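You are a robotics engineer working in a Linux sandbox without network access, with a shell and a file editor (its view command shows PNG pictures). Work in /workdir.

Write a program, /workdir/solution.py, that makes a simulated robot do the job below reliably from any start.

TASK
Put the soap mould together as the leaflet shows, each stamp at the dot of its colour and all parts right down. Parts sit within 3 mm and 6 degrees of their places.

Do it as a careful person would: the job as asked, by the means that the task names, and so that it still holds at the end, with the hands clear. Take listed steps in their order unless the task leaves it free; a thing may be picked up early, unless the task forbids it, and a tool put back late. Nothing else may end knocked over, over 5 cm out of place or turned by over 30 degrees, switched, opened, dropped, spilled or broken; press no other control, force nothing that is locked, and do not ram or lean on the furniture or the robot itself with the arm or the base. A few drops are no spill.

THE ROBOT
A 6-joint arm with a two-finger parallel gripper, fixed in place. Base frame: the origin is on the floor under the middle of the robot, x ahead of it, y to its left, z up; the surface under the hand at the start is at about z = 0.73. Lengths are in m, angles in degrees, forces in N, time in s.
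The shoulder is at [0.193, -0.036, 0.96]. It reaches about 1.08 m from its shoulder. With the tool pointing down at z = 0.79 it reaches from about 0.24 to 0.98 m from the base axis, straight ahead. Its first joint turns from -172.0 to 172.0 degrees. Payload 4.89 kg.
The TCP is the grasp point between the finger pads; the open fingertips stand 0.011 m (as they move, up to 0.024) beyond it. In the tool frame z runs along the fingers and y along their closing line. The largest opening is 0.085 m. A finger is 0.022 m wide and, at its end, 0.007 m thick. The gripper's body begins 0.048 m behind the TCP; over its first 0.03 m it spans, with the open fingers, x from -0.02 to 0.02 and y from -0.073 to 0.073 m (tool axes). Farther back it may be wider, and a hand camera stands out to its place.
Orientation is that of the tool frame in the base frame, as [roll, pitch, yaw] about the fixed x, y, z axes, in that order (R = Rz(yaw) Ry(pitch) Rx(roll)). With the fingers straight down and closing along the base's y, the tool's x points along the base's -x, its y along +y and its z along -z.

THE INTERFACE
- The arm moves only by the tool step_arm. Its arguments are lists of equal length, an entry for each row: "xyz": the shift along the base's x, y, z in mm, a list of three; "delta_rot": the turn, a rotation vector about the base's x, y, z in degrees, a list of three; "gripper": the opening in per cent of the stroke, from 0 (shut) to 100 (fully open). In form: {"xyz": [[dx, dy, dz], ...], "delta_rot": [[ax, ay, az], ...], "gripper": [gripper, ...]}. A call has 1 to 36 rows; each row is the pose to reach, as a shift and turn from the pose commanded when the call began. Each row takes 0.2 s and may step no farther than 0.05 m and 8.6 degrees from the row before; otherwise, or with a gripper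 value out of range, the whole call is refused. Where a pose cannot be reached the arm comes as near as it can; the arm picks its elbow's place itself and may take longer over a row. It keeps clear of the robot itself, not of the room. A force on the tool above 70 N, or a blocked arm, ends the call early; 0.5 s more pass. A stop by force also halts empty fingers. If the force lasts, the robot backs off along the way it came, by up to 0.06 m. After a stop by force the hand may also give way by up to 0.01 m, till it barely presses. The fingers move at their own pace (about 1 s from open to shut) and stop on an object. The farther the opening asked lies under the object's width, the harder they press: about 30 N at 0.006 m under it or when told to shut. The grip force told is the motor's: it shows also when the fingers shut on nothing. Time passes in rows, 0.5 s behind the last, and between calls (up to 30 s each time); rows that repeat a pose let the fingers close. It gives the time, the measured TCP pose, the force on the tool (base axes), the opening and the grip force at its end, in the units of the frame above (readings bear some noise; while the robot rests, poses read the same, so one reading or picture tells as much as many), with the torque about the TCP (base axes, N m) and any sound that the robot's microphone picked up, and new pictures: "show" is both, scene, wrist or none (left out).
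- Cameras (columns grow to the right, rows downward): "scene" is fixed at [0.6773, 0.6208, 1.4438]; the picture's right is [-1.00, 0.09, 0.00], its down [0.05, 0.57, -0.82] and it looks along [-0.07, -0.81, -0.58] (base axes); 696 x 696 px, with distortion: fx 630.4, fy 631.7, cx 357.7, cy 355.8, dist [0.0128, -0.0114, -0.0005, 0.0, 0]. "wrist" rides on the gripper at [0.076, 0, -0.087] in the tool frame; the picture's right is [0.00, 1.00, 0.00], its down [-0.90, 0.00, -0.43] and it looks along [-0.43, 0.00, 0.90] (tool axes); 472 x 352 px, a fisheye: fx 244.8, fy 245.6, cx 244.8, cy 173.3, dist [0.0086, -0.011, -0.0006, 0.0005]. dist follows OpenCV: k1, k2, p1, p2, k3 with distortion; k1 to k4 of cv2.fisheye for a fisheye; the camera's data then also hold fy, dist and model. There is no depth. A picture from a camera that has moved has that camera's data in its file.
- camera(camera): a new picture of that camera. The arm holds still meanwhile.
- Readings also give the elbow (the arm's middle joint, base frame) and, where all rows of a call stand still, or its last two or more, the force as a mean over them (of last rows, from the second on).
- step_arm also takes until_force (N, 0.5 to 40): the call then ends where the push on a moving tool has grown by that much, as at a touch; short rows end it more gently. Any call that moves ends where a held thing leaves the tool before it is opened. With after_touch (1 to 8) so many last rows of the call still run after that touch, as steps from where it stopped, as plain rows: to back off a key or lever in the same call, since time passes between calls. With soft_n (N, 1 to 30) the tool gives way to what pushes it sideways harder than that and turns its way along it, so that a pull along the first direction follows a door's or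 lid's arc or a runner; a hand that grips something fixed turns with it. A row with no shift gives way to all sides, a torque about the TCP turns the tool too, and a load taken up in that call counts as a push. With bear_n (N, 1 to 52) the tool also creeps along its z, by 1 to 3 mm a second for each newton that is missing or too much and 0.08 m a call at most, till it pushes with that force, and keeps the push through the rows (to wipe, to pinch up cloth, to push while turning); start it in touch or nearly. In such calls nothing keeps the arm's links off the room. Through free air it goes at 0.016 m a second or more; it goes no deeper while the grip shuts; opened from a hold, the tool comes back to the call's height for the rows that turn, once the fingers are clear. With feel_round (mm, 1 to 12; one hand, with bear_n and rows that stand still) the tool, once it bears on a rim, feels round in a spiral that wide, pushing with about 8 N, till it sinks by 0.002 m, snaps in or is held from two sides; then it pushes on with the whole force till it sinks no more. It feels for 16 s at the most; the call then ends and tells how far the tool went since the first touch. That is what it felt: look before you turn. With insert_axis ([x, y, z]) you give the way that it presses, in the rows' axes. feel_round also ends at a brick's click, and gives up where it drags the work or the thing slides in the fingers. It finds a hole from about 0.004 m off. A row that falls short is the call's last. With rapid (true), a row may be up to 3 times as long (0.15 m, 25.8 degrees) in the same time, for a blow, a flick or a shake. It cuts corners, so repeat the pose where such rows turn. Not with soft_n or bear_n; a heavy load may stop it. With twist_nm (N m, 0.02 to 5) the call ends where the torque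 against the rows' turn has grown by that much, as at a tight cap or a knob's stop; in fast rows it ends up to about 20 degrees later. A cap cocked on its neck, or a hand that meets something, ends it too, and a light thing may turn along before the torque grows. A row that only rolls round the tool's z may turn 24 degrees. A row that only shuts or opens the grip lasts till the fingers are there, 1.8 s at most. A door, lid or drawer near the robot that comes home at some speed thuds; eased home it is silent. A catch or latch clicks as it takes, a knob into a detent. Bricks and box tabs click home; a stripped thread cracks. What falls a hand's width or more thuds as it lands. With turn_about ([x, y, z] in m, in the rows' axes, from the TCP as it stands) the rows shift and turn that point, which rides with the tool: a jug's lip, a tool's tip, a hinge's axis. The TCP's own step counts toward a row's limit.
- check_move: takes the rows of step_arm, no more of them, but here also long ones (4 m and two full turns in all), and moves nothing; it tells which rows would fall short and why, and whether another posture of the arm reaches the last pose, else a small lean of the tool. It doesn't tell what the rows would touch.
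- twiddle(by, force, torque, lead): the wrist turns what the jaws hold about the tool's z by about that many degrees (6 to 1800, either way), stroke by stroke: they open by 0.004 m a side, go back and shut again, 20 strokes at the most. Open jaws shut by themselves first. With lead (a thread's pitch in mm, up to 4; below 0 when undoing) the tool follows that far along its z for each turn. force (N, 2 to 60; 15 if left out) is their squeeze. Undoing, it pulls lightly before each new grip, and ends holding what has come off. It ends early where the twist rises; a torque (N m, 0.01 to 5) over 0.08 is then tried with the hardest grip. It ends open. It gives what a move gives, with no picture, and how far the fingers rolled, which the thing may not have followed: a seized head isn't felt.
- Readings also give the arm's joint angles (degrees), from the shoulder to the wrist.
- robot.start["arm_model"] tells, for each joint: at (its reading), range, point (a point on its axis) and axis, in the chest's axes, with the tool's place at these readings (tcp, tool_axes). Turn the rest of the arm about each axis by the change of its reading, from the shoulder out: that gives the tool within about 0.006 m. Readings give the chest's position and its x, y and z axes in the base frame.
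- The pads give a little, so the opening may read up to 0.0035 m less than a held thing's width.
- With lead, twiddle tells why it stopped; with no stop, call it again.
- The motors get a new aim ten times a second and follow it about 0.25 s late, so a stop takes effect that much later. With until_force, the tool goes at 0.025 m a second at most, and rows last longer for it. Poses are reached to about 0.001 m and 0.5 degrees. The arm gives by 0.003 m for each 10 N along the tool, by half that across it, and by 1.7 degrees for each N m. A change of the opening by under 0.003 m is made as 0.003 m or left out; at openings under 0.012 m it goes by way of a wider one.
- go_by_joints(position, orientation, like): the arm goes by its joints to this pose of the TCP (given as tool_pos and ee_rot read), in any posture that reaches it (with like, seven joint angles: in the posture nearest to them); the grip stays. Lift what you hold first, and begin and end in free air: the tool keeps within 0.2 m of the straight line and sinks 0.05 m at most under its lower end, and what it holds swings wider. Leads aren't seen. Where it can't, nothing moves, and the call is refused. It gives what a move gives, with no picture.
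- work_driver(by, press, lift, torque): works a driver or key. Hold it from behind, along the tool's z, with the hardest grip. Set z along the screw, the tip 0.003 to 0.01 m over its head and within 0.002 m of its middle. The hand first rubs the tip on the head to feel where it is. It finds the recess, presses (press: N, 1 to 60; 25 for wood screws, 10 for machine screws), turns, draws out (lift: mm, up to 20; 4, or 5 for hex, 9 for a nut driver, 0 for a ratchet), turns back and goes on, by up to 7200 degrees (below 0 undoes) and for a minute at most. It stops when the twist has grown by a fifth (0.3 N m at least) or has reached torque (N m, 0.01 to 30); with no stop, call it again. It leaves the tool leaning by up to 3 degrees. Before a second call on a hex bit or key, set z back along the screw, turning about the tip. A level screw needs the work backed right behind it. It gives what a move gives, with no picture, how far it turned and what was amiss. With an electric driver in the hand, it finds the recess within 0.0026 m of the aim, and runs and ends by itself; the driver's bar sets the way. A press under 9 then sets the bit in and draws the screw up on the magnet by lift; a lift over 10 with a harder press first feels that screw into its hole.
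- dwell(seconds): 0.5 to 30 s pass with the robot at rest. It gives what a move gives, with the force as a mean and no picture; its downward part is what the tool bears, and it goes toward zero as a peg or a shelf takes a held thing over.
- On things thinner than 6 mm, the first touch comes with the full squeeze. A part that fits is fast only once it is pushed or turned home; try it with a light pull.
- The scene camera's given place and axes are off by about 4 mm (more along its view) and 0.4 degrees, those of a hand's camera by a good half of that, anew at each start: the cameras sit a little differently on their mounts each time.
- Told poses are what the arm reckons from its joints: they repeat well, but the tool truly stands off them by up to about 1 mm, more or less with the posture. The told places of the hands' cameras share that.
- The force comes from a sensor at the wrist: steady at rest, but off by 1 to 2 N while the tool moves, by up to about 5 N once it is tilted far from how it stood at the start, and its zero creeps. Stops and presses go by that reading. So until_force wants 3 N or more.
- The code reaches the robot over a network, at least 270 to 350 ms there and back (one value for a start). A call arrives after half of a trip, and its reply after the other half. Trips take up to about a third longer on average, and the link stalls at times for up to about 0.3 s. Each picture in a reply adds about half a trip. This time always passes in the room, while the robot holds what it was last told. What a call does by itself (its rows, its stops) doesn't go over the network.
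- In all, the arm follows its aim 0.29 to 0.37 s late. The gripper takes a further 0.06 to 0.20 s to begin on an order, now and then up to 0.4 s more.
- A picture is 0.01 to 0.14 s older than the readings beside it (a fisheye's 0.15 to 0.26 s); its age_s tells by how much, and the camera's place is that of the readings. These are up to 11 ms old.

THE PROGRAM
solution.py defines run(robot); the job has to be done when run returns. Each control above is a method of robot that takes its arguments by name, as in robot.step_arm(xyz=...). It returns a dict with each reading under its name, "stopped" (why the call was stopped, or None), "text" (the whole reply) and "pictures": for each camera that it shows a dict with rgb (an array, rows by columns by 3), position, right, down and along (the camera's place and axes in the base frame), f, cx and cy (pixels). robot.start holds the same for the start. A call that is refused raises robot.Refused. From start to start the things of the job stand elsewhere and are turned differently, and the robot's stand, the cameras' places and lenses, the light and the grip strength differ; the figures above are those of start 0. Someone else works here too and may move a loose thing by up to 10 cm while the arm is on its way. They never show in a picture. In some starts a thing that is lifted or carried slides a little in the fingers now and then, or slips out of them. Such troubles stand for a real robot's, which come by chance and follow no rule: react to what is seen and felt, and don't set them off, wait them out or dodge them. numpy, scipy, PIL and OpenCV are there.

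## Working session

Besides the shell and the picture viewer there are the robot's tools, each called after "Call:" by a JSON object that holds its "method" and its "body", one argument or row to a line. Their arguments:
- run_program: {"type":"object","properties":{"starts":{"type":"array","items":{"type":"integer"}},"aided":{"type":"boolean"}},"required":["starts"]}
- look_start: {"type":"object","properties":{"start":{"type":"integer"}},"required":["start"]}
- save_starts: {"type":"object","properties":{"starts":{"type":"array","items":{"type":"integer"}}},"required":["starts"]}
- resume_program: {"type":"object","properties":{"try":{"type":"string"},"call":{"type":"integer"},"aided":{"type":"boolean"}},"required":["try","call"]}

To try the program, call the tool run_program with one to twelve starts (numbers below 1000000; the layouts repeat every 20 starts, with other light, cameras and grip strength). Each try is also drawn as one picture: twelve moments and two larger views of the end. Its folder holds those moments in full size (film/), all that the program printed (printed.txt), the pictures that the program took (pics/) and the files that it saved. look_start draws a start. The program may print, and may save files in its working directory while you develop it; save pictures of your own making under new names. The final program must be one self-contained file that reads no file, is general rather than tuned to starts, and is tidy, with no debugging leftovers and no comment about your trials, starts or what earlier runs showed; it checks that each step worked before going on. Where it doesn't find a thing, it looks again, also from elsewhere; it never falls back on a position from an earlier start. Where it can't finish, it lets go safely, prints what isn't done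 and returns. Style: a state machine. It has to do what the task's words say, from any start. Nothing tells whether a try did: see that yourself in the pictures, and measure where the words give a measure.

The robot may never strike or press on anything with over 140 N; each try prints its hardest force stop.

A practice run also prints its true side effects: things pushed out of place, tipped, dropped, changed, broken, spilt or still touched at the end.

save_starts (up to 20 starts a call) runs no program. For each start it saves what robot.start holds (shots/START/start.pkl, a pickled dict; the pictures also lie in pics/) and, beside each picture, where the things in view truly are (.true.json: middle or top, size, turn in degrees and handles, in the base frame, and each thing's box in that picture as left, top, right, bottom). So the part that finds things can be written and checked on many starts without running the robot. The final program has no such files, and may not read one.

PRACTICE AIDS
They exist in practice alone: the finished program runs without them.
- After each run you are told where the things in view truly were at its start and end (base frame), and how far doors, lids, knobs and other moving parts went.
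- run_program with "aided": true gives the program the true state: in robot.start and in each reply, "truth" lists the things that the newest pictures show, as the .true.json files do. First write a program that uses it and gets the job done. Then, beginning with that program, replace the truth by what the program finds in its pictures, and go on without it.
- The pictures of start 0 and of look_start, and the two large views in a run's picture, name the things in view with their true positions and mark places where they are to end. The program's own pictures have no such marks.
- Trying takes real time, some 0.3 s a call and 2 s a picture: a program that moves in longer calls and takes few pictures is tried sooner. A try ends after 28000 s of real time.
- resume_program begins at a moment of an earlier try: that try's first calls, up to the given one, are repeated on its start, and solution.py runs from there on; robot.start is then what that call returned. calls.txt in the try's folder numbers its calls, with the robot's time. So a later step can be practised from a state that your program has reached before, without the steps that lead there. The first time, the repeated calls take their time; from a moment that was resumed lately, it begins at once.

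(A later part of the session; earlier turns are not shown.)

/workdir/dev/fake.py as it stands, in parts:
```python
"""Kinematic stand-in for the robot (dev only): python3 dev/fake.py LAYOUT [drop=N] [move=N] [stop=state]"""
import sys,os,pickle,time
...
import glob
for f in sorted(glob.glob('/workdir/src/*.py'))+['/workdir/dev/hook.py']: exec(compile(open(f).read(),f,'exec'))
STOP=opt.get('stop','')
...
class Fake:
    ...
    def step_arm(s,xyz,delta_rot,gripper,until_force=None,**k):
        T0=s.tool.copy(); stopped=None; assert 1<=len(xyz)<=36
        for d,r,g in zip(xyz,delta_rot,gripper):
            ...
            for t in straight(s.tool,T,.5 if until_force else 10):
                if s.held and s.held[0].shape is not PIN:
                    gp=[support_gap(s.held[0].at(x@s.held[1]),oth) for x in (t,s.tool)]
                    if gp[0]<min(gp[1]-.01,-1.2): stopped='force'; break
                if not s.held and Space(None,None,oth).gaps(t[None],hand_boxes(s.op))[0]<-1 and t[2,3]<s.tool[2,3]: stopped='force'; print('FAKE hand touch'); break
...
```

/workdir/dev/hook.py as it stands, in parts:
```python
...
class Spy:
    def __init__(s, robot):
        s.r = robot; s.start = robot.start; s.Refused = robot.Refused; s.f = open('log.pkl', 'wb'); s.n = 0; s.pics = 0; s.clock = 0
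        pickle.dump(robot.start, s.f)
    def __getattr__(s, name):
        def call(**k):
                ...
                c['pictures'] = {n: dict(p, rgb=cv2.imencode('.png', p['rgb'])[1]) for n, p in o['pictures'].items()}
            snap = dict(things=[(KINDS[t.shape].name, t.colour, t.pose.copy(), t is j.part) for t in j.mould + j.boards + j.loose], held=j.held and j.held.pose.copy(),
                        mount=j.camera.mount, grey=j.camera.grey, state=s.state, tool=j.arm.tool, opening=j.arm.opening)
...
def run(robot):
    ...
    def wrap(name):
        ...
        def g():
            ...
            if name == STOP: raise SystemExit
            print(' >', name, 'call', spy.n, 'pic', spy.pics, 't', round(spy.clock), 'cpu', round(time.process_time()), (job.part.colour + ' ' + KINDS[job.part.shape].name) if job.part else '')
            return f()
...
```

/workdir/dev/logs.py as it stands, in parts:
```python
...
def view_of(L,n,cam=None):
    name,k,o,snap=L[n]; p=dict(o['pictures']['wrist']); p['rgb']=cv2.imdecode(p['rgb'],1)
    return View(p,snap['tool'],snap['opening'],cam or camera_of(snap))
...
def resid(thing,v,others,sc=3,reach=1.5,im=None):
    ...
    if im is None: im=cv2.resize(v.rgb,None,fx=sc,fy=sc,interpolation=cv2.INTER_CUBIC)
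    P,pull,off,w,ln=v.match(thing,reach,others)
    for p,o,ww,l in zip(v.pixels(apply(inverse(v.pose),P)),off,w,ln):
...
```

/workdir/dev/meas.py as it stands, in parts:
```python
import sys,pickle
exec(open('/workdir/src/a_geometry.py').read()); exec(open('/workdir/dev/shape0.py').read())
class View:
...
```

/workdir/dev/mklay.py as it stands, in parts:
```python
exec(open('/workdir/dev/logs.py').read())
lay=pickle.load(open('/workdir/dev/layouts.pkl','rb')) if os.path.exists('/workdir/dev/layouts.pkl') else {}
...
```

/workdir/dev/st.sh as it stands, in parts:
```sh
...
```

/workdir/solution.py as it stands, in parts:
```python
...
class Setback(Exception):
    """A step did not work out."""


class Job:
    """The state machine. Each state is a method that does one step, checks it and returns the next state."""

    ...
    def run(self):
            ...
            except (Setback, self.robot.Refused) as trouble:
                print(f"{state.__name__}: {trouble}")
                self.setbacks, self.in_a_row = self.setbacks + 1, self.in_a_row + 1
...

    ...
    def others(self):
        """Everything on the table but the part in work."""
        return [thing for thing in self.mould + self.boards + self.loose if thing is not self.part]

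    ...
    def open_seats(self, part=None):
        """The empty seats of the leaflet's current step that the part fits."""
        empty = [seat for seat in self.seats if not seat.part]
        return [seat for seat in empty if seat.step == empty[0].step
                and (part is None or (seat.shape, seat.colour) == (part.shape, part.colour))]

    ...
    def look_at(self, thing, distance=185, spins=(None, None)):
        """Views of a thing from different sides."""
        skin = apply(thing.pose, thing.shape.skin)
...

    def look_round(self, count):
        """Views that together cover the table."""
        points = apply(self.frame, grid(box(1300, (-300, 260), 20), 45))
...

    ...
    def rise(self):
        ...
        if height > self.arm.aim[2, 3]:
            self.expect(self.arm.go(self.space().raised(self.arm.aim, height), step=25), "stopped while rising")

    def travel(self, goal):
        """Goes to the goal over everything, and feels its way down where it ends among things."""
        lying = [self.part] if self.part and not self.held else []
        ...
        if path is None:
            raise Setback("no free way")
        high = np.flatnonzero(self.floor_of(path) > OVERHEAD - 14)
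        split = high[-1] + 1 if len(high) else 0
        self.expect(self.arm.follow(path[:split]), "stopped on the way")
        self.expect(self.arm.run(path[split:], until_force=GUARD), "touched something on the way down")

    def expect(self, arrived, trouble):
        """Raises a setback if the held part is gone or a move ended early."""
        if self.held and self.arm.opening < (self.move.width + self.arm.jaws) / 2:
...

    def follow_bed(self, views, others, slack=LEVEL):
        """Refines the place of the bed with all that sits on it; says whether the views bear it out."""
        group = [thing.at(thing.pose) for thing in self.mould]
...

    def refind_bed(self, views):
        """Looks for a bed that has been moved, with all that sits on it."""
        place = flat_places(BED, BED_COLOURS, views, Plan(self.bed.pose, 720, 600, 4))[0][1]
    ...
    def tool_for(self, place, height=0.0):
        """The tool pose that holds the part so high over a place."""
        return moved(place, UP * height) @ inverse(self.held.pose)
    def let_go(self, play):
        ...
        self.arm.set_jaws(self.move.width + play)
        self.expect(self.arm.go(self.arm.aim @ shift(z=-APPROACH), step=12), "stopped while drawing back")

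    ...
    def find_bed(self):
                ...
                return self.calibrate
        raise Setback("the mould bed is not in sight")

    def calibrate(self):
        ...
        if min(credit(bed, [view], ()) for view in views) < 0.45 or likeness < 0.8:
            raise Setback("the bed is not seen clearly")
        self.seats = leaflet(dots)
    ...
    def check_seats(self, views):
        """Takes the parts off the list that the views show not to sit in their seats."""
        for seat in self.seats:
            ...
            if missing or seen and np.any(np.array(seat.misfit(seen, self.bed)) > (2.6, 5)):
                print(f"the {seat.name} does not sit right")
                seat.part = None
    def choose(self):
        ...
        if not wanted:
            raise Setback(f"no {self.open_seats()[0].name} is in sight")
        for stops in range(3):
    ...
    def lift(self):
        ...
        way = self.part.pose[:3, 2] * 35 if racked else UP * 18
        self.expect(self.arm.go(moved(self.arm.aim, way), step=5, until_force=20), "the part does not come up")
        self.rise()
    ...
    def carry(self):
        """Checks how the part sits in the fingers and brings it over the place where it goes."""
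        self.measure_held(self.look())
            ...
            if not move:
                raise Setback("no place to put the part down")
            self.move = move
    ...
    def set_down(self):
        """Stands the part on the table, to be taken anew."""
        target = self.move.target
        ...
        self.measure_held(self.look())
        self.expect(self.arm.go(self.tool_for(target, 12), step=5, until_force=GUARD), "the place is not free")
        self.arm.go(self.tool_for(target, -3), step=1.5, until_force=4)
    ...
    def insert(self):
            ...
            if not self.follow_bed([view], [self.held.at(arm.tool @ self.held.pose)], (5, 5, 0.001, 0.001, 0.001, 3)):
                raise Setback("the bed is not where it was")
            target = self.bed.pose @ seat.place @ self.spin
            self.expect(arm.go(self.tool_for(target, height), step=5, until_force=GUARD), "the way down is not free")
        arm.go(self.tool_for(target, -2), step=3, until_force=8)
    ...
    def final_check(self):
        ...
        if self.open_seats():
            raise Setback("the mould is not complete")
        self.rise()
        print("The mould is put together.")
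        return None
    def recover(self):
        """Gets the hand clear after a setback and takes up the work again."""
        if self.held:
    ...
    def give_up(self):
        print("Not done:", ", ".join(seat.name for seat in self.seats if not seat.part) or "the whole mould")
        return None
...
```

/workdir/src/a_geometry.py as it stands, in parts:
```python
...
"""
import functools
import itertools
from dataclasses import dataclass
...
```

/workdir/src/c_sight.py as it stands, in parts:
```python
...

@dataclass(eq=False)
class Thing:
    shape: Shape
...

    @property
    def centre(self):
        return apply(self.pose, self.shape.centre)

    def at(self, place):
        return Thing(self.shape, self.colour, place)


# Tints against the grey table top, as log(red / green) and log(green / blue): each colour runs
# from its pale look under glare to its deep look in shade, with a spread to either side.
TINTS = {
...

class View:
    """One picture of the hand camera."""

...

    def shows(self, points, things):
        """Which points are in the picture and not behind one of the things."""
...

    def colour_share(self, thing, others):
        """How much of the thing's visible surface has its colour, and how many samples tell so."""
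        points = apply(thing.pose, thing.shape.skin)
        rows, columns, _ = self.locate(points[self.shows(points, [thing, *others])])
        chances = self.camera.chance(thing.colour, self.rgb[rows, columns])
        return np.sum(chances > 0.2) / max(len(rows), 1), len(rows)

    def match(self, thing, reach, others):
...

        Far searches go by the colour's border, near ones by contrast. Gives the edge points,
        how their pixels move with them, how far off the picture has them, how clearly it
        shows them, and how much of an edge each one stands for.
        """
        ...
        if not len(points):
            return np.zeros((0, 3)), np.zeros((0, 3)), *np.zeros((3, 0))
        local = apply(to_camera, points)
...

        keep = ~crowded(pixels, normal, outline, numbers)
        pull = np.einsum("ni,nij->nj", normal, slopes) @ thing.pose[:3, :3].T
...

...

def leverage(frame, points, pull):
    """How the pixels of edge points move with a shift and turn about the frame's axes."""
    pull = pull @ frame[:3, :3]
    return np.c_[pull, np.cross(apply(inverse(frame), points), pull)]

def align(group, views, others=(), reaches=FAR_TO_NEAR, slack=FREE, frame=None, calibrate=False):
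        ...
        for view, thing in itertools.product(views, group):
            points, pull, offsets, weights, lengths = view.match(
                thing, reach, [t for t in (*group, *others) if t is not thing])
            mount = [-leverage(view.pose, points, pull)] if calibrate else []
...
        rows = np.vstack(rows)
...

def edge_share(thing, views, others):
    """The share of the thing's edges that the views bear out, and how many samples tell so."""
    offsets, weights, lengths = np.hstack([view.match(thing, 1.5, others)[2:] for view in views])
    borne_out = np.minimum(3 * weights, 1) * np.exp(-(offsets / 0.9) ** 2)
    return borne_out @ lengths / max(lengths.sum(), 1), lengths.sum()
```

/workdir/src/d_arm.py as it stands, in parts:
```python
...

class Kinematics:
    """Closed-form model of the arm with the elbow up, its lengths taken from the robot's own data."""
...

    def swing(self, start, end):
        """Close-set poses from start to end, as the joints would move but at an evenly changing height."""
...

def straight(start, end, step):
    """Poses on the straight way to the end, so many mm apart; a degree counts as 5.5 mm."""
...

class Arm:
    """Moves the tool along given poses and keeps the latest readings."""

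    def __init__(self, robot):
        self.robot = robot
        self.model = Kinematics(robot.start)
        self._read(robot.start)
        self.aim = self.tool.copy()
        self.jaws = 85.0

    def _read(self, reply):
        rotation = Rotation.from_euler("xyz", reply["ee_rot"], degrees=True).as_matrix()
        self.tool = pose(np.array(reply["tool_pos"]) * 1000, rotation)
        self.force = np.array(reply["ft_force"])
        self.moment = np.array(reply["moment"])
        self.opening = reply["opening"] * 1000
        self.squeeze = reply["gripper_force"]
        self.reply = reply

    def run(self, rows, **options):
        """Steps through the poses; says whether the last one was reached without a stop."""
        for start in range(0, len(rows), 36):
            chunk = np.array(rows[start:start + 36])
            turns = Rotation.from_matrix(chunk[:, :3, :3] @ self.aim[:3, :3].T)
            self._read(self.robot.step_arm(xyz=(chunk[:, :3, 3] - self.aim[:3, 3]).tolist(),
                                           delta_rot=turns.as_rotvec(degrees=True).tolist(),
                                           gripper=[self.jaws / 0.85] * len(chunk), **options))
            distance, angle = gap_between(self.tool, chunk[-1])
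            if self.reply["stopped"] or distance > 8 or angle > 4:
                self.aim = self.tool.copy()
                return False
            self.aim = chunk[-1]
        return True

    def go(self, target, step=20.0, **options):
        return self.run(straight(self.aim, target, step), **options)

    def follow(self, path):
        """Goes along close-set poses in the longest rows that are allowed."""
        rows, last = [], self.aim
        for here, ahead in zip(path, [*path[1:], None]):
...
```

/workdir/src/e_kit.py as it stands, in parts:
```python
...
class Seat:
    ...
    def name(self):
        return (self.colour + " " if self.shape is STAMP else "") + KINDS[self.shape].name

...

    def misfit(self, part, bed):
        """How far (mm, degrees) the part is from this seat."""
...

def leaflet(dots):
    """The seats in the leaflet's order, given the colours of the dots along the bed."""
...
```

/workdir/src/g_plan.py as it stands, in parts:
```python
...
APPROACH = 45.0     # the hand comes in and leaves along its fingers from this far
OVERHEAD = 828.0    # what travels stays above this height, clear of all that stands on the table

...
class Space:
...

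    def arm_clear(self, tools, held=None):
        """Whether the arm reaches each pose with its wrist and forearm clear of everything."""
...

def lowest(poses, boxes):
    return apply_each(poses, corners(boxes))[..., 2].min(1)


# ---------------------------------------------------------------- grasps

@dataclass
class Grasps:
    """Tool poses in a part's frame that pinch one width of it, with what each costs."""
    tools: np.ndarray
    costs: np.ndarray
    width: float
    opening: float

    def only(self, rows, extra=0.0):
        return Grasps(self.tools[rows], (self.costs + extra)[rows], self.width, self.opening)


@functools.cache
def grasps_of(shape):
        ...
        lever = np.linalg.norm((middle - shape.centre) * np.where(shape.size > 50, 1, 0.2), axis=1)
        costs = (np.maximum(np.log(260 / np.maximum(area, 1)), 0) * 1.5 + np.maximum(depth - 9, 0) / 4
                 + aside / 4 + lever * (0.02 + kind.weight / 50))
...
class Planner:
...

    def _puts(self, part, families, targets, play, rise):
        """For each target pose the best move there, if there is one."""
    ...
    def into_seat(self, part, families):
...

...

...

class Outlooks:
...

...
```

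```bash
cd /workdir && python3 - <<'E'
def sub(p,*pairs):
    s=open(p).read()
    for a,b in pairs:
        assert a in s,(p,a[:60]); s=s.replace(a,b)
    open(p,'w').write(s)
def between(p,a,b,new):
    s=open(p).read(); i=s.index(a); j=s.index(b,i) if b else len(s); open(p,'w').write(s[:i]+new+s[j:])
open('dev/ed.py','w').write('''def sub(p,*pairs):
    s=open(p).read()
    for a,b in pairs:
        assert a in s,(p,a[:60]); s=s.replace(a,b)
    open(p,'w').write(s)
def between(p,a,b,new):
    s=open(p).read(); i=s.index(a); j=s.index(b,i) if b else len(s); open(p,'w').write(s[:i]+new+s[j:])
''')
sub('src/a_geometry.py',("import functools\n","import copy\nimport functools\n"))
# ---- sight
sub('src/c_sight.py',
('''class View:
''','''@dataclass
class Match:
    """Edge samples of a thing as one picture bears them out."""
    rows: np.ndarray        # which of the shape's edge samples they are
    points: np.ndarray
    pull: np.ndarray        # how their pixels move across the edge with them
    offsets: np.ndarray     # how many pixels off the picture has them
    weights: np.ndarray     # how clearly it shows them
    lengths: np.ndarray     # how much of an edge each one stands for


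class View:
'''),
('''near ones by contrast. Gives the edge points,
        how their pixels move with them, how far off the picture has them, how clearly it
        shows them, and how much of an edge each one stands for.''','near ones by contrast.'),
("return np.zeros((0, 3)), np.zeros((0, 3)), *np.zeros((3, 0))","return Match(np.flatnonzero(keep), *np.zeros((2, 0, 3)), *np.zeros((3, 0)))"),
('''        keep = ~crowded(pixels, normal, outline, numbers)
''','''        apart = ~crowded(pixels, normal, outline, numbers)
'''),
("        return apply(thing.pose, points)[keep], pull[keep], offsets[keep], weights[keep], lengths[keep]",
'''        return Match(*(column[apart] for column in (
            np.flatnonzero(keep), apply(thing.pose, points), pull, offsets, weights, lengths)))'''),
('''            points, pull, offsets, weights, lengths = view.match(
                thing, reach, [t for t in (*group, *others) if t is not thing])
            mount = [-leverage(view.pose, points, pull)] if calibrate else []
            rows.append(np.column_stack([leverage(frame, points, pull), *mount, offsets, weights * lengths]))''',
'''            match = view.match(thing, reach, [t for t in (*group, *others) if t is not thing])
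            mount = [-leverage(view.pose, match)] if calibrate else []
            rows.append(np.column_stack([leverage(frame, match), *mount, match.offsets,
                                         match.weights * match.lengths]))'''),
('''def leverage(frame, points, pull):''','def leverage(frame, match):'),
('''    pull = pull @ frame[:3, :3]
    return np.c_[pull, np.cross(apply(inverse(frame), points), pull)]''','''    pull = match.pull @ frame[:3, :3]
    return np.c_[pull, np.cross(apply(inverse(frame), match.points), pull)]'''),
('''    def colour_share(''','''    def leave_out(self, thing):
        mask = np.zeros(self.usable.shape, np.uint8)
        self.paint(mask, thing)
        self.usable &= cv2.dilate(mask, np.ones((9, 9))) == 0

    def colour_share('''),
)
between('src/c_sight.py','def edge_share(',None,'''def edge_share(thing, views, others):
    """The share of the thing's edges that the views bear out, and how many samples tell so."""
    matches = [view.match(thing, 1.5, others) for view in views]
    borne_out = sum(np.minimum(3 * m.weights, 1) * np.exp(-(m.offsets / 0.9) ** 2) @ m.lengths for m in matches)
    length = sum(m.lengths.sum() for m in matches)
    return borne_out / max(length, 1), length


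def traced(thing, view, others):
    """The thing's shape with only those edges that the view shows clearly, each just where it is seen.

    Fitted to a later view from the same place, it tells how the thing has moved, free of the shape's errors.
    """
    back = inverse(thing.pose)
    match = view.match(thing, 2, others)
    seen = match.points + match.pull * (match.offsets / np.sum(match.pull ** 2, 1))[:, None]
    clear = match.weights > 0.3
    edges = [column[match.rows[clear]] for column in thing.shape.edges(apply(back, view.pose[:3, 3]))]
    shape = copy.copy(thing.shape)
    shape.edges = lambda eye: (apply(back, seen[clear]), *edges[1:])
    return shape


''')
# ---- arm
between('src/d_arm.py','    def swing(','def straight(','''    def swing(self, start, end, bow=0.0):
        """Close-set poses from start to end as the joints would move, at an even slope and bowed inward."""
        first, last = self.solve(np.array([start, end]))[0]
        count = int(max(gap_between(start, end)[0] / 15, np.degrees(abs(last - first).max()) / 3, bow / 5)) + 1
        shares = np.arange(1, count + 1) / count
        tools = self.tools(first + shares[:, None] * (last - first))
        tools[:, 2, 3] = start[2, 3] + shares * (end[2, 3] - start[2, 3])
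        tools = moved(tools, self.inward(tools) * bow * np.sin(np.pi * shares)[:, None])
        tools[-1] = end
        return tools

    def inward(self, tools):
        return unit((self.base - tools[..., :3, 3]) * (1, 1, 0))


''')
sub('src/d_arm.py',('class Kinematics:','''def lowest(poses, boxes):
    return apply_each(poses, corners(boxes))[..., 2].min(1)


@dataclass
class Hand:
    """The gripper at an opening, with what it holds, in the tool frame."""
    opening: float
    load: Thing = None

    def least(self, measure, tools):
        """For each tool pose, the lesser of a measure of the gripper's boxes and of its load's."""
        values = measure(tools, hand_boxes(self.opening))
        return np.minimum(values, measure(tools @ self.load.pose, self.load.shape.solids)) if self.load else values


class Kinematics:'''))
between('src/d_arm.py','class Arm:',None,'''class Arm:
    """Moves the tool along given poses, always reckoning from its latest readings."""

    def __init__(self, robot):
        self.robot = robot
        self.model = Kinematics(robot.start)
        self._read(robot.start)
        self.jaws = 85.0

    def _read(self, reply):
        rotation = Rotation.from_euler("xyz", reply["ee_rot"], degrees=True).as_matrix()
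        self.tool = pose(np.array(reply["tool_pos"]) * 1000, rotation)
        self.opening = reply["opening"] * 1000
        self.stopped = reply.get("stopped")

    def _step(self, rows, **options):
        turns = Rotation.from_matrix(rows[:, :3, :3] @ self.tool[:3, :3].T)
        self._read(self.robot.step_arm(xyz=(rows[:, :3, 3] - self.tool[:3, 3]).tolist(),
                                       delta_rot=turns.as_rotvec(degrees=True).tolist(),
                                       gripper=[self.jaws / 0.85] * len(rows), **options))

    def run(self, rows, **options):
        """Steps through the poses; says whether the last one was reached without a stop."""
        for start in range(0, len(rows), 36):
            chunk = np.array(rows[start:start + 36])
            self._step(chunk, **options)
            distance, angle = gap_between(self.tool, chunk[-1])
            if self.stopped or distance > 5 or angle > 3:
                return False
        return True

    def go(self, target, step=20.0, **options):
        return self.run(straight(self.tool, target, step), **options)

    def follow(self, path):
        """Goes along close-set poses in the longest rows that are allowed."""
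        rows, last = [], self.tool
        for here, ahead in zip(path, [*path[1:], None]):
            if ahead is None or np.any(np.array(gap_between(last, ahead)) > (40, 7.2)):
                rows += straight(last, here, 41)
                last = here
        return self.run(rows)

    def set_jaws(self, opening):
        self.jaws = float(np.clip(opening, 0, 85))
        self._step(np.array([self.tool] * 2))

    def feel_in(self, radius, force):
        """Bears straight down and feels round for the way in."""
        self._step(np.array([self.tool] * 3), bear_n=force, feel_round=radius, insert_axis=[0, 0, -1])


''')
# ---- plan
between('src/g_plan.py','    def arm_clear(','# ---------------------------------------------------------------- grasps','''    def arm_clear(self, tools, load=None):
        """Whether the arm reaches each pose with its wrist and forearm clear of everything."""
        centres, radii = self.model.balls(tools)
        above = centres[..., 2] - radii
        off_stand = np.maximum(np.linalg.norm(centres[..., :2], axis=2) - radii - STAND_RADIUS, above - STAND_TOP)
        gaps = np.minimum(np.minimum(above - TABLE_Z, off_stand).min(1), self._tall_gap(centres, radii))
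        for thing in self.things:
            gaps = np.minimum(gaps, ball_gaps(apply(inverse(thing.pose), centres), radii, thing.shape.bounds[None]))
        if load:
            local = apply_each(inverse(tools @ load.pose), centres)
            gaps = np.minimum(gaps, ball_gaps(local, radii, load.shape.bounds[None]))
        return self.model.reaches(tools) & (gaps > 10)

    def raised(self, tool, height):
        """The pose raised to the height, and drawn in as far as the arm needs to reach it."""
        lift, inward = UP * max(height - tool[2, 3], 0), self.model.inward(tool)
        tries = np.array([moved(tool, lift + inward * d) for d in range(0, 300, 15)])
        return tries[self.model.reaches(tries).argmax()]

    def route(self, start, end, hand):
        """A free way between two poses, as low and direct as can be, or None."""
        ends = np.array([start, end])
        margin = min(10, hand.least(self.gaps, ends).min() - 1)
        swing = self.model.swing(start, end)
        overhead = OVERHEAD + np.max(swing[:, 2, 3] - hand.least(lowest, swing))
        nearby = np.all(np.array(gap_between(start, end)) < (50, 20))
        ways = [(overhead + extra, bow) for extra in (0, 50, 130, 240) for bow in (0, 70, 150, 250)]
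        for height, bow in [(0, 0)] * int(nearby) + ways:
            up, over = (self.raised(tool, height) for tool in ends)
            path = np.array([*straight(start, up, 15), *self.model.swing(up, over, bow), *straight(over, end, 15)])
            beyond = np.linalg.norm(path[:, :3, 3] - start[:3, 3], axis=1) > 30
            if self.arm_clear(path[beyond], hand.load).all() and hand.least(self.gaps, path).min() > margin:
                return path
        if DEBUG: print('   route', start[:3, 3], end[:3, 3], margin, hand.least(self.gaps, path).min(), len(path), hand.least(self.gaps, path).argmin(), np.flatnonzero(~self.model.reaches(path))[[0, -1] if not self.model.reaches(path).all() else []], np.flatnonzero(~self.arm_clear(path, hand.load))[:3], np.degrees(self.model.solve(ends)[0]).round().ravel())
        return None


''')
sub('src/g_plan.py',("OVERHEAD = 828.0 ","STAND_RADIUS, STAND_TOP = 240.0, 805.0      # the robot's own pedestal\nOVERHEAD = 828.0 "),
("costs = (np.maximum(np.log(260 / np.maximum(area, 1)), 0) * 1.5 + np.maximum(depth - 9, 0) / 4","costs = (np.maximum(260 / np.maximum(area, 1) - 1, 0) * 0.9 + np.maximum(depth - 9, 0) / 4"),
("    def _puts(","    def puts("),("self._puts(","self.puts("))
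between('src/g_plan.py','    def plan(self','# ---------------------------------------------------------------- where to look','''    def plan(self, part, families=None, least_stops=0):
        """The best next move; more stops on the table are looked into only while the best is poor."""
        families = self.takes(part) if families is None else families
        best = None
        for stops in range(least_stops, 3):
            move = self.onward(part, families, stops)
            if move and (best is None or move.cost < best.cost):
                best = move
            if best and best.cost < 7 + 9 * stops:
                break
        return best


''')
sub('src/g_plan.py',
("def __init__(self, space, sample, eye, points, aims, distance, random):","def __init__(self, space, hand, sample, eye, points, aims, distance, random):"),
('''        tools = moved(tools, UP * np.maximum(OVERHEAD - 12 - lowest(tools, hand_boxes(85)), 0)[:, None])''','''        tools = moved(tools, UP * np.maximum(OVERHEAD - 12 - hand.least(lowest, tools), 0)[:, None])'''),
("tools[(space.gaps(tools, hand_boxes(85)) > 12) & space.arm_clear(tools)]","tools[(hand.least(space.gaps, tools) > 12) & space.arm_clear(tools, hand.load)]"))
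E
cat > src/h_job.py <<'E'


# ---------------------------------------------------------------- the job

GUARD = 6.0                 # N: a push that ends a careful move
PRESS = 14.0                # N: the push that brings a part home
SEATED = (1.8, 3.5)         # mm, degrees: what counts as sitting in its seat
MOST_SETBACKS, MOST_IN_A_ROW = 45, 14
BED_COLOURS = ("bed", "wood", *STAMP_COLOURS)
RIGHT_THERE = (1, 1, 1, 1.5, 1.5, 1.5)
IN_A_RACK = (1, 1, 0.1, 0.5, 0.5, 1)
ABOUT_THERE = (3, 3, 3, 5, 5, 5)


class Setback(Exception):
    """A step did not work out."""


class Job:
    """The state machine. Each state is a method that does one step, checks it and returns the next state."""

    def __init__(self, robot):
        self.robot, self.arm, self.camera = robot, Arm(robot), Camera()
        self.sample = View(robot.start["pictures"]["wrist"], self.arm.tool, 85, self.camera)
        self.eye = inverse(self.arm.tool) @ self.sample.pose
        self.random = np.random.default_rng(0)
        self.bed = self.table = self.frame = None
        self.boards, self.loose, self.seats = [], [], []
        self.part = self.move = None        # the part in work and its planned transfer
        self.views = []                     # the latest views of it
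        self.held = self.trace = None       # the part in the hand, in the tool frame, and its edges as last seen
        self.setbacks = self.in_a_row = self.misses = 0

    def run(self):
        state = self.find_bed
        while state:
            try:
                state = state()
            except (Setback, self.robot.Refused) as trouble:
                print(f"{state.__name__}: {trouble}")
                self.setbacks, self.in_a_row = self.setbacks + 1, self.in_a_row + 1
                hopeful = self.setbacks < MOST_SETBACKS and self.in_a_row < MOST_IN_A_ROW
                state = self.recover if hopeful else self.give_up

    # ------------------------------------------------ what is known

    @property
    def mould(self):
        return [self.bed] + [seat.part for seat in self.seats if seat.part] if self.bed else []

    @property
    def others(self):
        """Everything on the table but the part in work."""
        return [thing for thing in self.mould + self.boards + self.loose if thing is not self.part]

    @property
    def hand(self):
        return Hand(self.arm.opening, self.held)

    @property
    def load(self):
        """The held part where it is now."""
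        return self.held.at(self.arm.tool @ self.held.pose)

    def space(self, *more):
        return Space(self.arm.model, self.table, self.others + list(more))

    def open_seats(self, part=None):
        """The empty seats of the leaflet's current step that the part fits."""
        empty = [seat for seat in self.seats if not seat.part]
        return [seat for seat in empty if seat.step == empty[0].step
                and (part is None or (seat.shape, seat.colour) == (part.shape, part.colour))]

    def planner(self):
        return Planner(self.space(), self.bed, self.open_seats(self.part), 0.7 * self.in_a_row, self.random)

    def tool_for(self, place, height=0.0):
        """The tool pose that holds the part so high over a place."""
        return moved(place, UP * height) @ inverse(self.held.pose)

    def height_over(self, place):
        return (self.load.centre - self.held.at(place).centre)[2]

    # ------------------------------------------------ moving

    def expect(self, arrived, trouble):
        """Raises a setback if the held part is gone or a move ended early."""
        self.check_grip()
        if not arrived:
            raise Setback(f"{trouble} ({self.arm.stopped or 'out of reach'})")

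    def check_grip(self):
        if self.held and self.arm.opening < (self.move.width + self.arm.jaws) / 2:
            self.held = None
            raise Setback(f"the {self.part.name} slipped out of the fingers")

    def rise(self, floor=OVERHEAD):
        """Lifts the hand till all of it and its load are above the floor."""
        tool = self.arm.tool
        lift = floor - self.hand.least(lowest, tool[None])[0]
        if lift > 1:
            self.expect(self.arm.go(self.space().raised(tool, tool[2, 3] + lift), step=25), "stopped while rising")

    def travel(self, goal):
        """Goes to the goal over everything, and feels its way down where it ends among things."""
        lying = [self.part] if self.part and not self.held else []
        path = self.space(*lying).route(self.arm.tool, goal, self.hand)
        if path is None:
            raise Setback("no free way")
        high = np.flatnonzero(self.hand.least(lowest, path) > OVERHEAD - 14)
        split = high[-1] + 1 if len(high) else 0
        self.expect(self.arm.follow(path[:split]), "stopped on the way")
        self.expect(self.arm.run(path[split:], until_force=GUARD), "touched something on the way down")

    def open_hand(self):
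        if self.arm.jaws < 85 and not self.held:
            self.rise()
            self.arm.set_jaws(85)

    def let_go(self, play):
        self.part.pose, self.held = self.load.pose, None
        self.arm.set_jaws(self.move.width + play)
        self.expect(self.arm.go(self.arm.tool @ shift(z=-APPROACH), step=12), "stopped while drawing back")

    # ------------------------------------------------ looking

    def look(self):
        picture = self.robot.camera(camera="wrist")["pictures"]["wrist"]
        return View(picture, self.arm.tool, self.arm.opening, self.camera)

    def outlooks(self, space, points, aims, distance):
        self.open_hand()
        outlooks = Outlooks(space, self.hand, self.sample, self.eye, points, aims, distance, self.random)
        if not len(outlooks.tools):
            raise Setback("no place to look from")
        return outlooks

    def look_from(self, tool):
        self.travel(tool)
        view = self.look()
        if self.held:
            view.leave_out(self.load)
        return view

    def look_at(self, thing, distance=185, spins=(None, None)):
        """Views of a thing from different sides."""
        skin = apply(thing.pose, thing.shape.skin)
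        points = self.random.choice(skin[skin[:, 2] >= np.median(skin[:, 2])], 24)
        space = Space(self.arm.model, self.table, [other for other in self.others if other is not thing])
        outlooks = self.outlooks(space, points, [points.mean(0)], distance)
        return [self.look_from(outlooks.pick(self.arm.tool, spin)) for spin in spins]

    def look_round(self, count):
        """Views that together cover the table."""
        points = apply(self.frame, grid(box(1300, (-300, 260), 20), 45))
        if self.table:
            points = points[self.table.read(self.table.inside, points) > 0]
        outlooks = self.outlooks(self.space(), points, apply(self.frame, grid(box(1200, (-250, 150), 0), 100)), 330)
        tools = [outlooks.pick(self.arm.tool, 0) for _ in range(count)]
        tools.sort(key=lambda tool: apply(inverse(self.frame), tool[:3, 3])[0])
        if gap_between(tools[0], self.arm.tool)[0] > gap_between(tools[-1], self.arm.tool)[0]:
            tools.reverse()
        return [self.look_from(tool) for tool in tools]

    def follow_bed(self, views, others, slack=LEVEL):
        """Refines the place of the bed with all that sits on it; says whether the views bear it out."""
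        if not views:
            return False
        group = [thing.at(thing.pose) for thing in self.mould]
        align(group, views, others, (8, *NEAR), slack)
        shares, counts = np.array([edge_share(thing, views, [*others, *(t for t in group if t is not thing)])
                                   for thing in group]).T
        if DEBUG: print('   bed', round(shares @ counts / max(counts.sum(), 1), 2), round(counts.sum()), (to_twist(inverse(self.bed.pose) @ group[0].pose) * [1, 1, 1, 57, 57, 57])[[0, 1, 5]])
        if shares @ counts < max(0.42 * counts.sum(), 40):
            return False
        for thing, refined in zip(self.mould, group):
            thing.pose = refined.pose
        return True

    def refind_bed(self, views):
        """Looks for a bed that has been moved, with all that sits on it."""
        place = flat_places(BED, BED_COLOURS, views, Plan(self.bed.pose, 720, 600, 4))[0][1]
        place = min((place @ half for half in HALF_TURNS), key=lambda p: gap_between(p, self.bed.pose)[1])
        motion = place @ inverse(self.bed.pose)
        for thing in self.mould:
            thing.pose = motion @ thing.pose
        return self.follow_bed(views_of(self.bed, views), [])

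    def follow_part(self):
        """Makes sure with a new view that the part in work lies where it did, and refines its pose."""
        self.views.append(self.look())
        if confirmed(self.part, self.views[-1:], self.others, RIGHT_THERE) is None:
            raise Setback(f"the {self.part.name} is not where it was")
        align([self.part], self.views, self.others, (3, 2, 1.5), RIGHT_THERE)

    def follow_hold(self):
        """Takes a view and finds out from it whether the held part has slid in the fingers, and how far."""
        view, tool = self.look(), self.arm.tool
        pads = tool @ shift(z=tip_reach(self.move.width) - 6)
        still = Thing(self.trace, self.held.colour, self.load.pose)
        align([still], [view], (), (3, 2, 1.5), (0.03, 0.4, 0.03, 0.5, 0.03, 0.5), pads)
        best, worth = still, edge_share(still, [view], ())[0] + 0.15
        if DEBUG: print('   held', round(worth - .15, 2), round(edge_share(still, [view], ())[1]), (to_twist(inverse(pads) @ still.pose @ inverse(self.load.pose) @ pads) * [1, 1, 1, 57, 57, 57])[[1, 3, 5]])
        for drop, pitch in itertools.product((0, 6), (0, -10, 10)) if worth < 0.75 else ():
            slid = still.at(moved(pads, -UP * drop) @ turn("y", pitch) @ inverse(pads) @ self.load.pose)
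            align([slid], [view], (), FAR_TO_NEAR, (5, 0.3, 5, 0.5, 8, 0.5), pads)
            if (share := edge_share(slid, [view], ())[0]) > worth:
                best, worth = slid, share
        if DEBUG and best is not still: print('   SLID', round(worth, 2), to_twist(inverse(pads) @ best.pose @ inverse(self.load.pose) @ pads) * [1, 1, 1, 57, 57, 57])
        self.held.pose = inverse(tool) @ best.pose
        return view

    def check_seats(self, views):
        """Takes the parts off the list that the views show not to sit in their seats."""
        for seat in self.seats:
            if not seat.part:
                continue
            others, near = [thing for thing in self.mould if thing is not seat.part], views_of(seat.part, views)
            seen = confirmed(seat.part, near, others, RIGHT_THERE)
            shares = [view.colour_share(seat.part, others) for view in near]
            missing = sum(n for _, n in shares) > 60 and sum(n * (share - 0.4) for share, n in shares) < 0
            if DEBUG and (not seen or np.any(np.array(seat.misfit(seen, self.bed)) > (1.2, 2))): print('   seat', seat.name, seen and np.array(seat.misfit(seen, self.bed)), round(sum(s * n for s, n in shares) / max(1, sum(n for s, n in shares)), 2))
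            if missing or seen and np.any(np.array(seat.misfit(seen, self.bed)) > (2.6, 5)):
                print(f"the {seat.name} does not sit right")
                seat.part = None

    # ------------------------------------------------ states

    def find_bed(self):
        self.bed = None
        for bearing in np.roll((-45, 0, -85, 45, 90), -self.in_a_row):
            around = turn("z", bearing)
            view = self.look_from(around @ shift(520, 0, 1080) @ turn("y", -22) @ DOWN)
            score, place = flat_places(BED, BED_COLOURS, [view], Plan(around @ shift(700, 0, TABLE_Z), 900, 1200, 6))[0]
            if DEBUG: print('   bed', round(score, 2))
            if score > 0.55:
                self.bed = Thing(BED, "bed", place)
                return self.calibrate
        raise Setback("the mould bed is not in sight")

    def calibrate(self):
        """Learns the camera's colour cast and its place on its mount from the bed, and reads the dots."""
        bed = self.bed
        self.frame = max((bed.pose @ half for half in HALF_TURNS), key=lambda p: p[:2, 1] @ p[:2, 3])
        views = self.look_at(bed, 230, spins=(-100, 0, 100))
        beside = apply(self.frame, np.vstack([grid(box(280, y, 0), 6) for y in ((-170, -85), (85, 120))]))
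        self.camera.balance(np.median(np.vstack([view.colours(beside) for view in views]), 0))
        self.camera.mount = np.eye(4)
        bed.pose = flat_places(BED, BED_COLOURS, views, Plan(self.frame, 600, 420, 3))[0][1]
        align([bed], views, (), (12, 8, 6, 5, 4, 3, 3, 2, 2, 1.5, 1.5), LEVEL, calibrate=True)
        bed.pose = max((bed.pose @ half for half in HALF_TURNS), key=lambda p: read_dots(bed.at(p), views))
        align([bed], views, (), (2, 1.5, 1.5), LEVEL, calibrate=True)
        likeness, dots = read_dots(bed, views)
        if DEBUG: print('   cal', np.array([credit(bed, [view], ()) for view in views]), round(likeness, 2), to_twist(self.camera.mount)[:3], self.camera.grey)
        if min(credit(bed, [view], ()) for view in views) < 0.4 or likeness < 0.8:
            raise Setback("the bed is not seen clearly")
        self.seats = leaflet(dots)
        return self.survey

    def survey(self):
        """Finds the bed, the boards and all loose parts anew."""
        self.part = self.part if self.held else None
        views = self.look_round(12 if self.table is None else 10)
        self.table = self.table or Table(self.frame, views)
        if not self.follow_bed(views_of(self.bed, views), []) and not self.refind_bed(views):
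            raise Setback("the bed is not seen clearly")
        earlier = self.others
        self.check_seats(views)
        self.boards, self.loose = find_boards(views, self.table, self.mould), [self.part] if self.held else []
        guesses = [(Thing(shape, colour, board.pose @ place), IN_A_RACK) for shape, colour, place in RACK_PLACES
                   for board in self.boards if board.shape is STAMP_BOARD]
        guesses += [(thing, ABOUT_THERE) for thing in earlier]
        search = Search(views, self.table, self.random)
        for shape, colour, count in KIT:
            expected = [guess for guess in guesses if guess[0].is_a(shape, colour)]
            while sum(thing.is_a(shape, colour) for thing in self.mould + self.loose) < count:
                if expected:
                    thing, slack = expected.pop(0)
                    found = confirmed(thing, views, self.others, slack)
                elif not (found := search.find(shape, colour, self.others)):
                    break
                self.loose += [found] if found else []
        if DEBUG: print('   found', len(self.boards), len(self.mould) - 1 + len(self.loose))
        return self.carry if self.held else self.choose

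    def choose(self):
        """Takes up the part of the leaflet's current step that is easiest, or else one that lies on the mould."""
        if not self.open_seats():
            return self.final_check
        wanted = [part for part in self.loose if self.open_seats(part)]
        if not wanted:
            raise Setback(f"no {self.open_seats()[0].name} is in sight")
        costs = []
        for part in wanted:
            self.part = part
            move = self.planner().plan(part)
            on_mould = np.all(abs(apply(inverse(self.bed.pose), part.centre)[:2]) < BED.size[:2] / 2)
            costs.append(move.cost - 100 * on_mould if move else np.inf)
        if DEBUG: print('   costs', np.array(costs))
        self.part = wanted[np.argmin(costs)]
        return self.inspect

    def inspect(self):
        """Measures the part from near by and plans its transfer."""
        part = self.part
        self.views = self.look_at(part)
        align([part], self.views, self.others, (8, 6, *NEAR), (3, 3, 3, 4, 4, 4))
        if part.shape is STAMP:
            part.pose = best_twin(part, self.views, self.others).pose
        worth = credit(part, self.views, self.others)
        if DEBUG: print('   inspect', round(worth, 2), part.centre.round(1), part.pose[2, :3])
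        if worth < 0.3:
            raise Setback(f"the {part.name} is not where it was")
        self.move = self.planner().plan(part)
        if not self.move:
            raise Setback(f"no way to take the {part.name}")
        if DEBUG: print('   plan', round(self.move.cost, 1), 'seat' if self.move.seat else 'table', 'lean', np.degrees(np.arccos(-(np.array([part.pose, self.move.target]) @ self.move.grasp)[:, 2, 2].clip(-1, 1))).round())
        return self.pick

    def pick(self):
        part, move, arm = self.part, self.move, self.arm
        self.rise()
        arm.set_jaws(move.opening)
        self.travel(part.pose @ move.grasp @ shift(z=-APPROACH))
        self.follow_part()
        grasp = part.pose @ move.grasp
        lined_up = grasp @ shift(z=5 - APPROACH)
        arm.run([*straight(arm.tool, lined_up, 10), *straight(lined_up, grasp, 5)], until_force=GUARD)
        self.expect(gap_between(arm.tool, grasp)[0] < 2.5, "the fingers did not get there")
        self.follow_part()
        self.trace = traced(part, self.views[-1], self.others)
        missed = to_twist(inverse(arm.tool) @ part.pose @ move.grasp)
        arm.set_jaws(move.width - 8)
        if DEBUG: print('   grip', move.width, round(arm.opening, 1), missed * [1, 1, 1, 57, 57, 57])
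        if abs(arm.opening - move.width + 0.5) > 2.5:
            arm.set_jaws(move.opening)
            raise Setback(f"the fingers did not close on the {part.name}")
        self.held, self.misses = part.at(from_twist(missed * (1, 0, 1, 0, 1, 0)) @ inverse(move.grasp)), 0
        return self.lift

    def lift(self):
        racked = self.part.shape in (PIN, DIVIDER) and self.part.pose[2, 2] > 0.9
        way = self.part.pose[:3, 2] * 35 if racked else UP * 18
        self.expect(self.arm.go(moved(self.arm.tool, way), step=5, until_force=20), "the part does not come up")
        self.rise()
        return self.carry

    def carry(self):
        """Checks how the part sits in the fingers and brings it over the place where it goes."""
        view = self.follow_hold()
        self.trace = traced(self.load, view, ())
        move, planner = self.move, self.planner()
        grasps = [Grasps(inverse(self.held.pose)[None], np.zeros(1), move.width, move.opening)]
        if self.in_a_row or planner.puts(self.part, grasps, move.target[None], 6, 20)[0] is None:
            move = planner.plan(self.part, grasps, least_stops=int(self.misses >= 3))
            if not move:
                raise Setback("no place to put the part down")
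            self.move = move
        if not move.seat:
            return self.set_down
        self.travel(self.tool_for(move.target, KINDS[self.part.shape].entry + 30))
        return self.insert

    def set_down(self):
        """Stands the part on the table, to be taken anew."""
        target = self.move.target
        self.travel(self.tool_for(target, 20))
        self.follow_hold()
        self.expect(self.arm.go(self.tool_for(target, 10), step=5, until_force=GUARD), "the place is not free")
        self.arm.go(self.tool_for(target, -3), step=1.5, until_force=4)
        if DEBUG: print('   down', round(self.height_over(target), 2))
        self.expect(self.height_over(target) < 5, "the place is not free")
        self.let_go(16)
        return self.inspect

    def insert(self):
        """Lines the part up with its seat by sight and pushes it home."""
        seat, entry, arm = self.move.seat, KINDS[self.part.shape].entry, self.arm
        for height in (entry + 7, entry + 4):
            if not self.follow_bed([self.follow_hold()], [self.load], (5, 5, 0.001, 0.001, 0.001, 3)):
                raise Setback("the bed is not where it was")
            target = seat.nearest(self.load, self.bed)
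            self.expect(arm.go(self.tool_for(target, height), step=5, until_force=GUARD), "the way down is not free")
        arm.go(self.tool_for(target, -2.5), step=3, until_force=PRESS)
        self.check_grip()
        if DEBUG: print('   in', to_twist(inverse(target) @ self.load.pose) * [1, 1, 1, 57, 57, 57])
        if self.height_over(target) > 1:
            arm.feel_in(3 + min(self.misses, 3), PRESS)
            self.check_grip()
            if DEBUG: print('   FELT', to_twist(inverse(target) @ self.load.pose) * [1, 1, 1, 57, 57, 57])
        if self.height_over(target) > 3.2:
            self.misses += 1
            raise Setback(f"the {seat.name} stopped {self.height_over(target):.0f} mm short of its seat")
        self.let_go(6)
        return self.verify

    def verify(self):
        part, seat = self.part, self.move.seat
        views = [self.look(), *self.look_at(part, spins=(None,))]
        self.follow_bed(views, [part], (2, 2, 0.001, 0.001, 0.001, 1))
        seen = confirmed(part, views, self.others, RIGHT_THERE)
        if DEBUG: print('   verify', seen and np.array(seat.misfit(seen, self.bed)), round(credit(seen or part, views, self.others), 2))
        if not seen or np.any(np.array(seat.misfit(seen, self.bed)) > SEATED):
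            raise Setback(f"the {seat.name} does not sit right")
        part.pose = seat.nearest(part, self.bed)
        self.loose.remove(part)
        seat.part, self.part, self.in_a_row = part, None, 0
        return self.choose

    def final_check(self):
        self.part = None
        views = self.look_at(self.bed, 250, spins=(None,) * 4)
        if not self.follow_bed(views, []):
            raise Setback("the bed is not where it was")
        self.check_seats(views)
        if self.open_seats():
            raise Setback("the mould is not complete")
        self.rise(OVERHEAD + 80)
        print("The mould is put together.")
        return None

    def recover(self):
        """Gets the hand clear after a setback and takes up the work again."""
        self.rise()
        if self.held and self.in_a_row == 1:
            return self.carry
        return self.survey if self.seats else self.find_bed

    def give_up(self):
        print("Not done:", ", ".join(seat.name for seat in self.seats if not seat.part) or "the whole mould")
        return None


def run(robot):
    Job(robot).run()
E
python3 - <<'E'
exec(open('dev/ed.py').read())
sub('src/c_sight.py',('''    def at(self, place):
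        return Thing(self.shape, self.colour, place)
''','''    @property
    def name(self):
        return name_of(self.shape, self.colour)

    def at(self, place):
        return Thing(self.shape, self.colour, place)

    def is_a(self, shape, colour):
        return self.shape is shape and self.colour == colour
'''),('''    def shows(self''','''    def colours(self, points):
        """The pixel values at those of the points that the picture covers."""
        rows, columns, seen = self.locate(points)
        return self.rgb[rows[seen], columns[seen]]

    def shows(self'''),('''        rows, columns, _ = self.locate(points[self.shows(points, [thing, *others])])
        chances = self.camera.chance(thing.colour, self.rgb[rows, columns])
        return np.sum(chances > 0.2) / max(len(rows), 1), len(rows)''','''        chances = self.camera.chance(thing.colour, self.colours(points[self.shows(points, [thing, *others])]))
        return np.sum(chances > 0.2) / max(len(chances), 1), len(chances)'''))
sub('src/e_kit.py',('''@dataclass(eq=False)
class Seat:''','''def name_of(shape, colour):
    return (colour + " " if shape is STAMP else "") + KINDS[shape].name


@dataclass(eq=False)
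class Seat:'''),('''return (self.colour + " " if self.shape is STAMP else "") + KINDS[self.shape].name''','return name_of(self.shape, self.colour)'))
between('src/e_kit.py','    def misfit(','def leaflet','''    def nearest(self, part, bed):
        """The pose in this seat that is turned least from the part's."""
        return min(self.poses(bed), key=lambda place: gap_between(part.pose, place)[1])

    def misfit(self, part, bed):
        """How far (mm, degrees) the part is from this seat."""
        place = self.nearest(part, bed)
        angle = np.degrees(np.arccos(min(part.pose[2, 2], 1))) if self.shape is PIN else gap_between(part.pose, place)[1]
        return np.linalg.norm(part.centre - part.at(place).centre), angle


''')
sub('src/h_job.py',("and (part is None or (seat.shape, seat.colour) == (part.shape, part.colour))]","and (part is None or part.is_a(seat.shape, seat.colour))]"))
sub('dev/hook.py',("            snap = dict(","            if j.table and not s.tabled: s.tabled = True; pickle.dump(j.table.__dict__, open('table.pkl', 'wb'))\n            snap = dict("),("s.n = 0;","s.n = 0; s.tabled = False;"),("(job.part.colour + ' ' + KINDS[job.part.shape].name)","job.part.name"))
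sub('dev/fake.py',("if s.held and s.held[0].shape is not PIN:","if s.held and s.held[0].shape is PIN:\n                    if (t@s.held[1])[2,3]<738.3 and t[2,3]<s.tool[2,3] and (t@s.held[1])[2,2]>.9: stopped='force'; break\n                elif s.held:"),("-1.2): stopped","-.4): stopped"),("T0=s.tool.copy();","until_force=until_force or k.get('bear_n'); T0=s.tool.copy();"))
sub('dev/logs.py',("P,pull,off,w,ln=v.match(thing,reach,others)","m=v.match(thing,reach,others); P,off,w,ln=m.points,m.offsets,m.weights,m.lengths"))
sub('dev/st.sh',('$11,$12','$11,substr($12,1,1)'))
E
(timeout 570 python3 dev/fake.py 0 > /tmp/f0.txt &  timeout 570 python3 dev/fake.py 1 > /tmp/f1.txt; wait); tail -n 20 /tmp/f0.txt /tmp/f1.txt | uniq -c
```

```text
      1 ==> /tmp/f0.txt <==
      1 insert: the short wall stopped 40 mm short of its seat
      1 Not done: short wall, short wall, divider, divider, divider, yoke, yoke
      1 end calls 798 pics 302 t 1190 cpu 197 loose 7
      1 
      1 ==> /tmp/f1.txt <==
      1 lift: the part does not come up (force)
      1 verify: the divider does not sit right
      1 inspect: the divider is not where it was
      1 pick: the divider is not where it was
      1 insert: the divider stopped 38 mm short of its seat
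      1 carry: no place to put the part down
      1 Not done: divider, divider, divider, yoke, yoke
      1 end calls 732 pics 292 t 1126 cpu 208 loose 5
```

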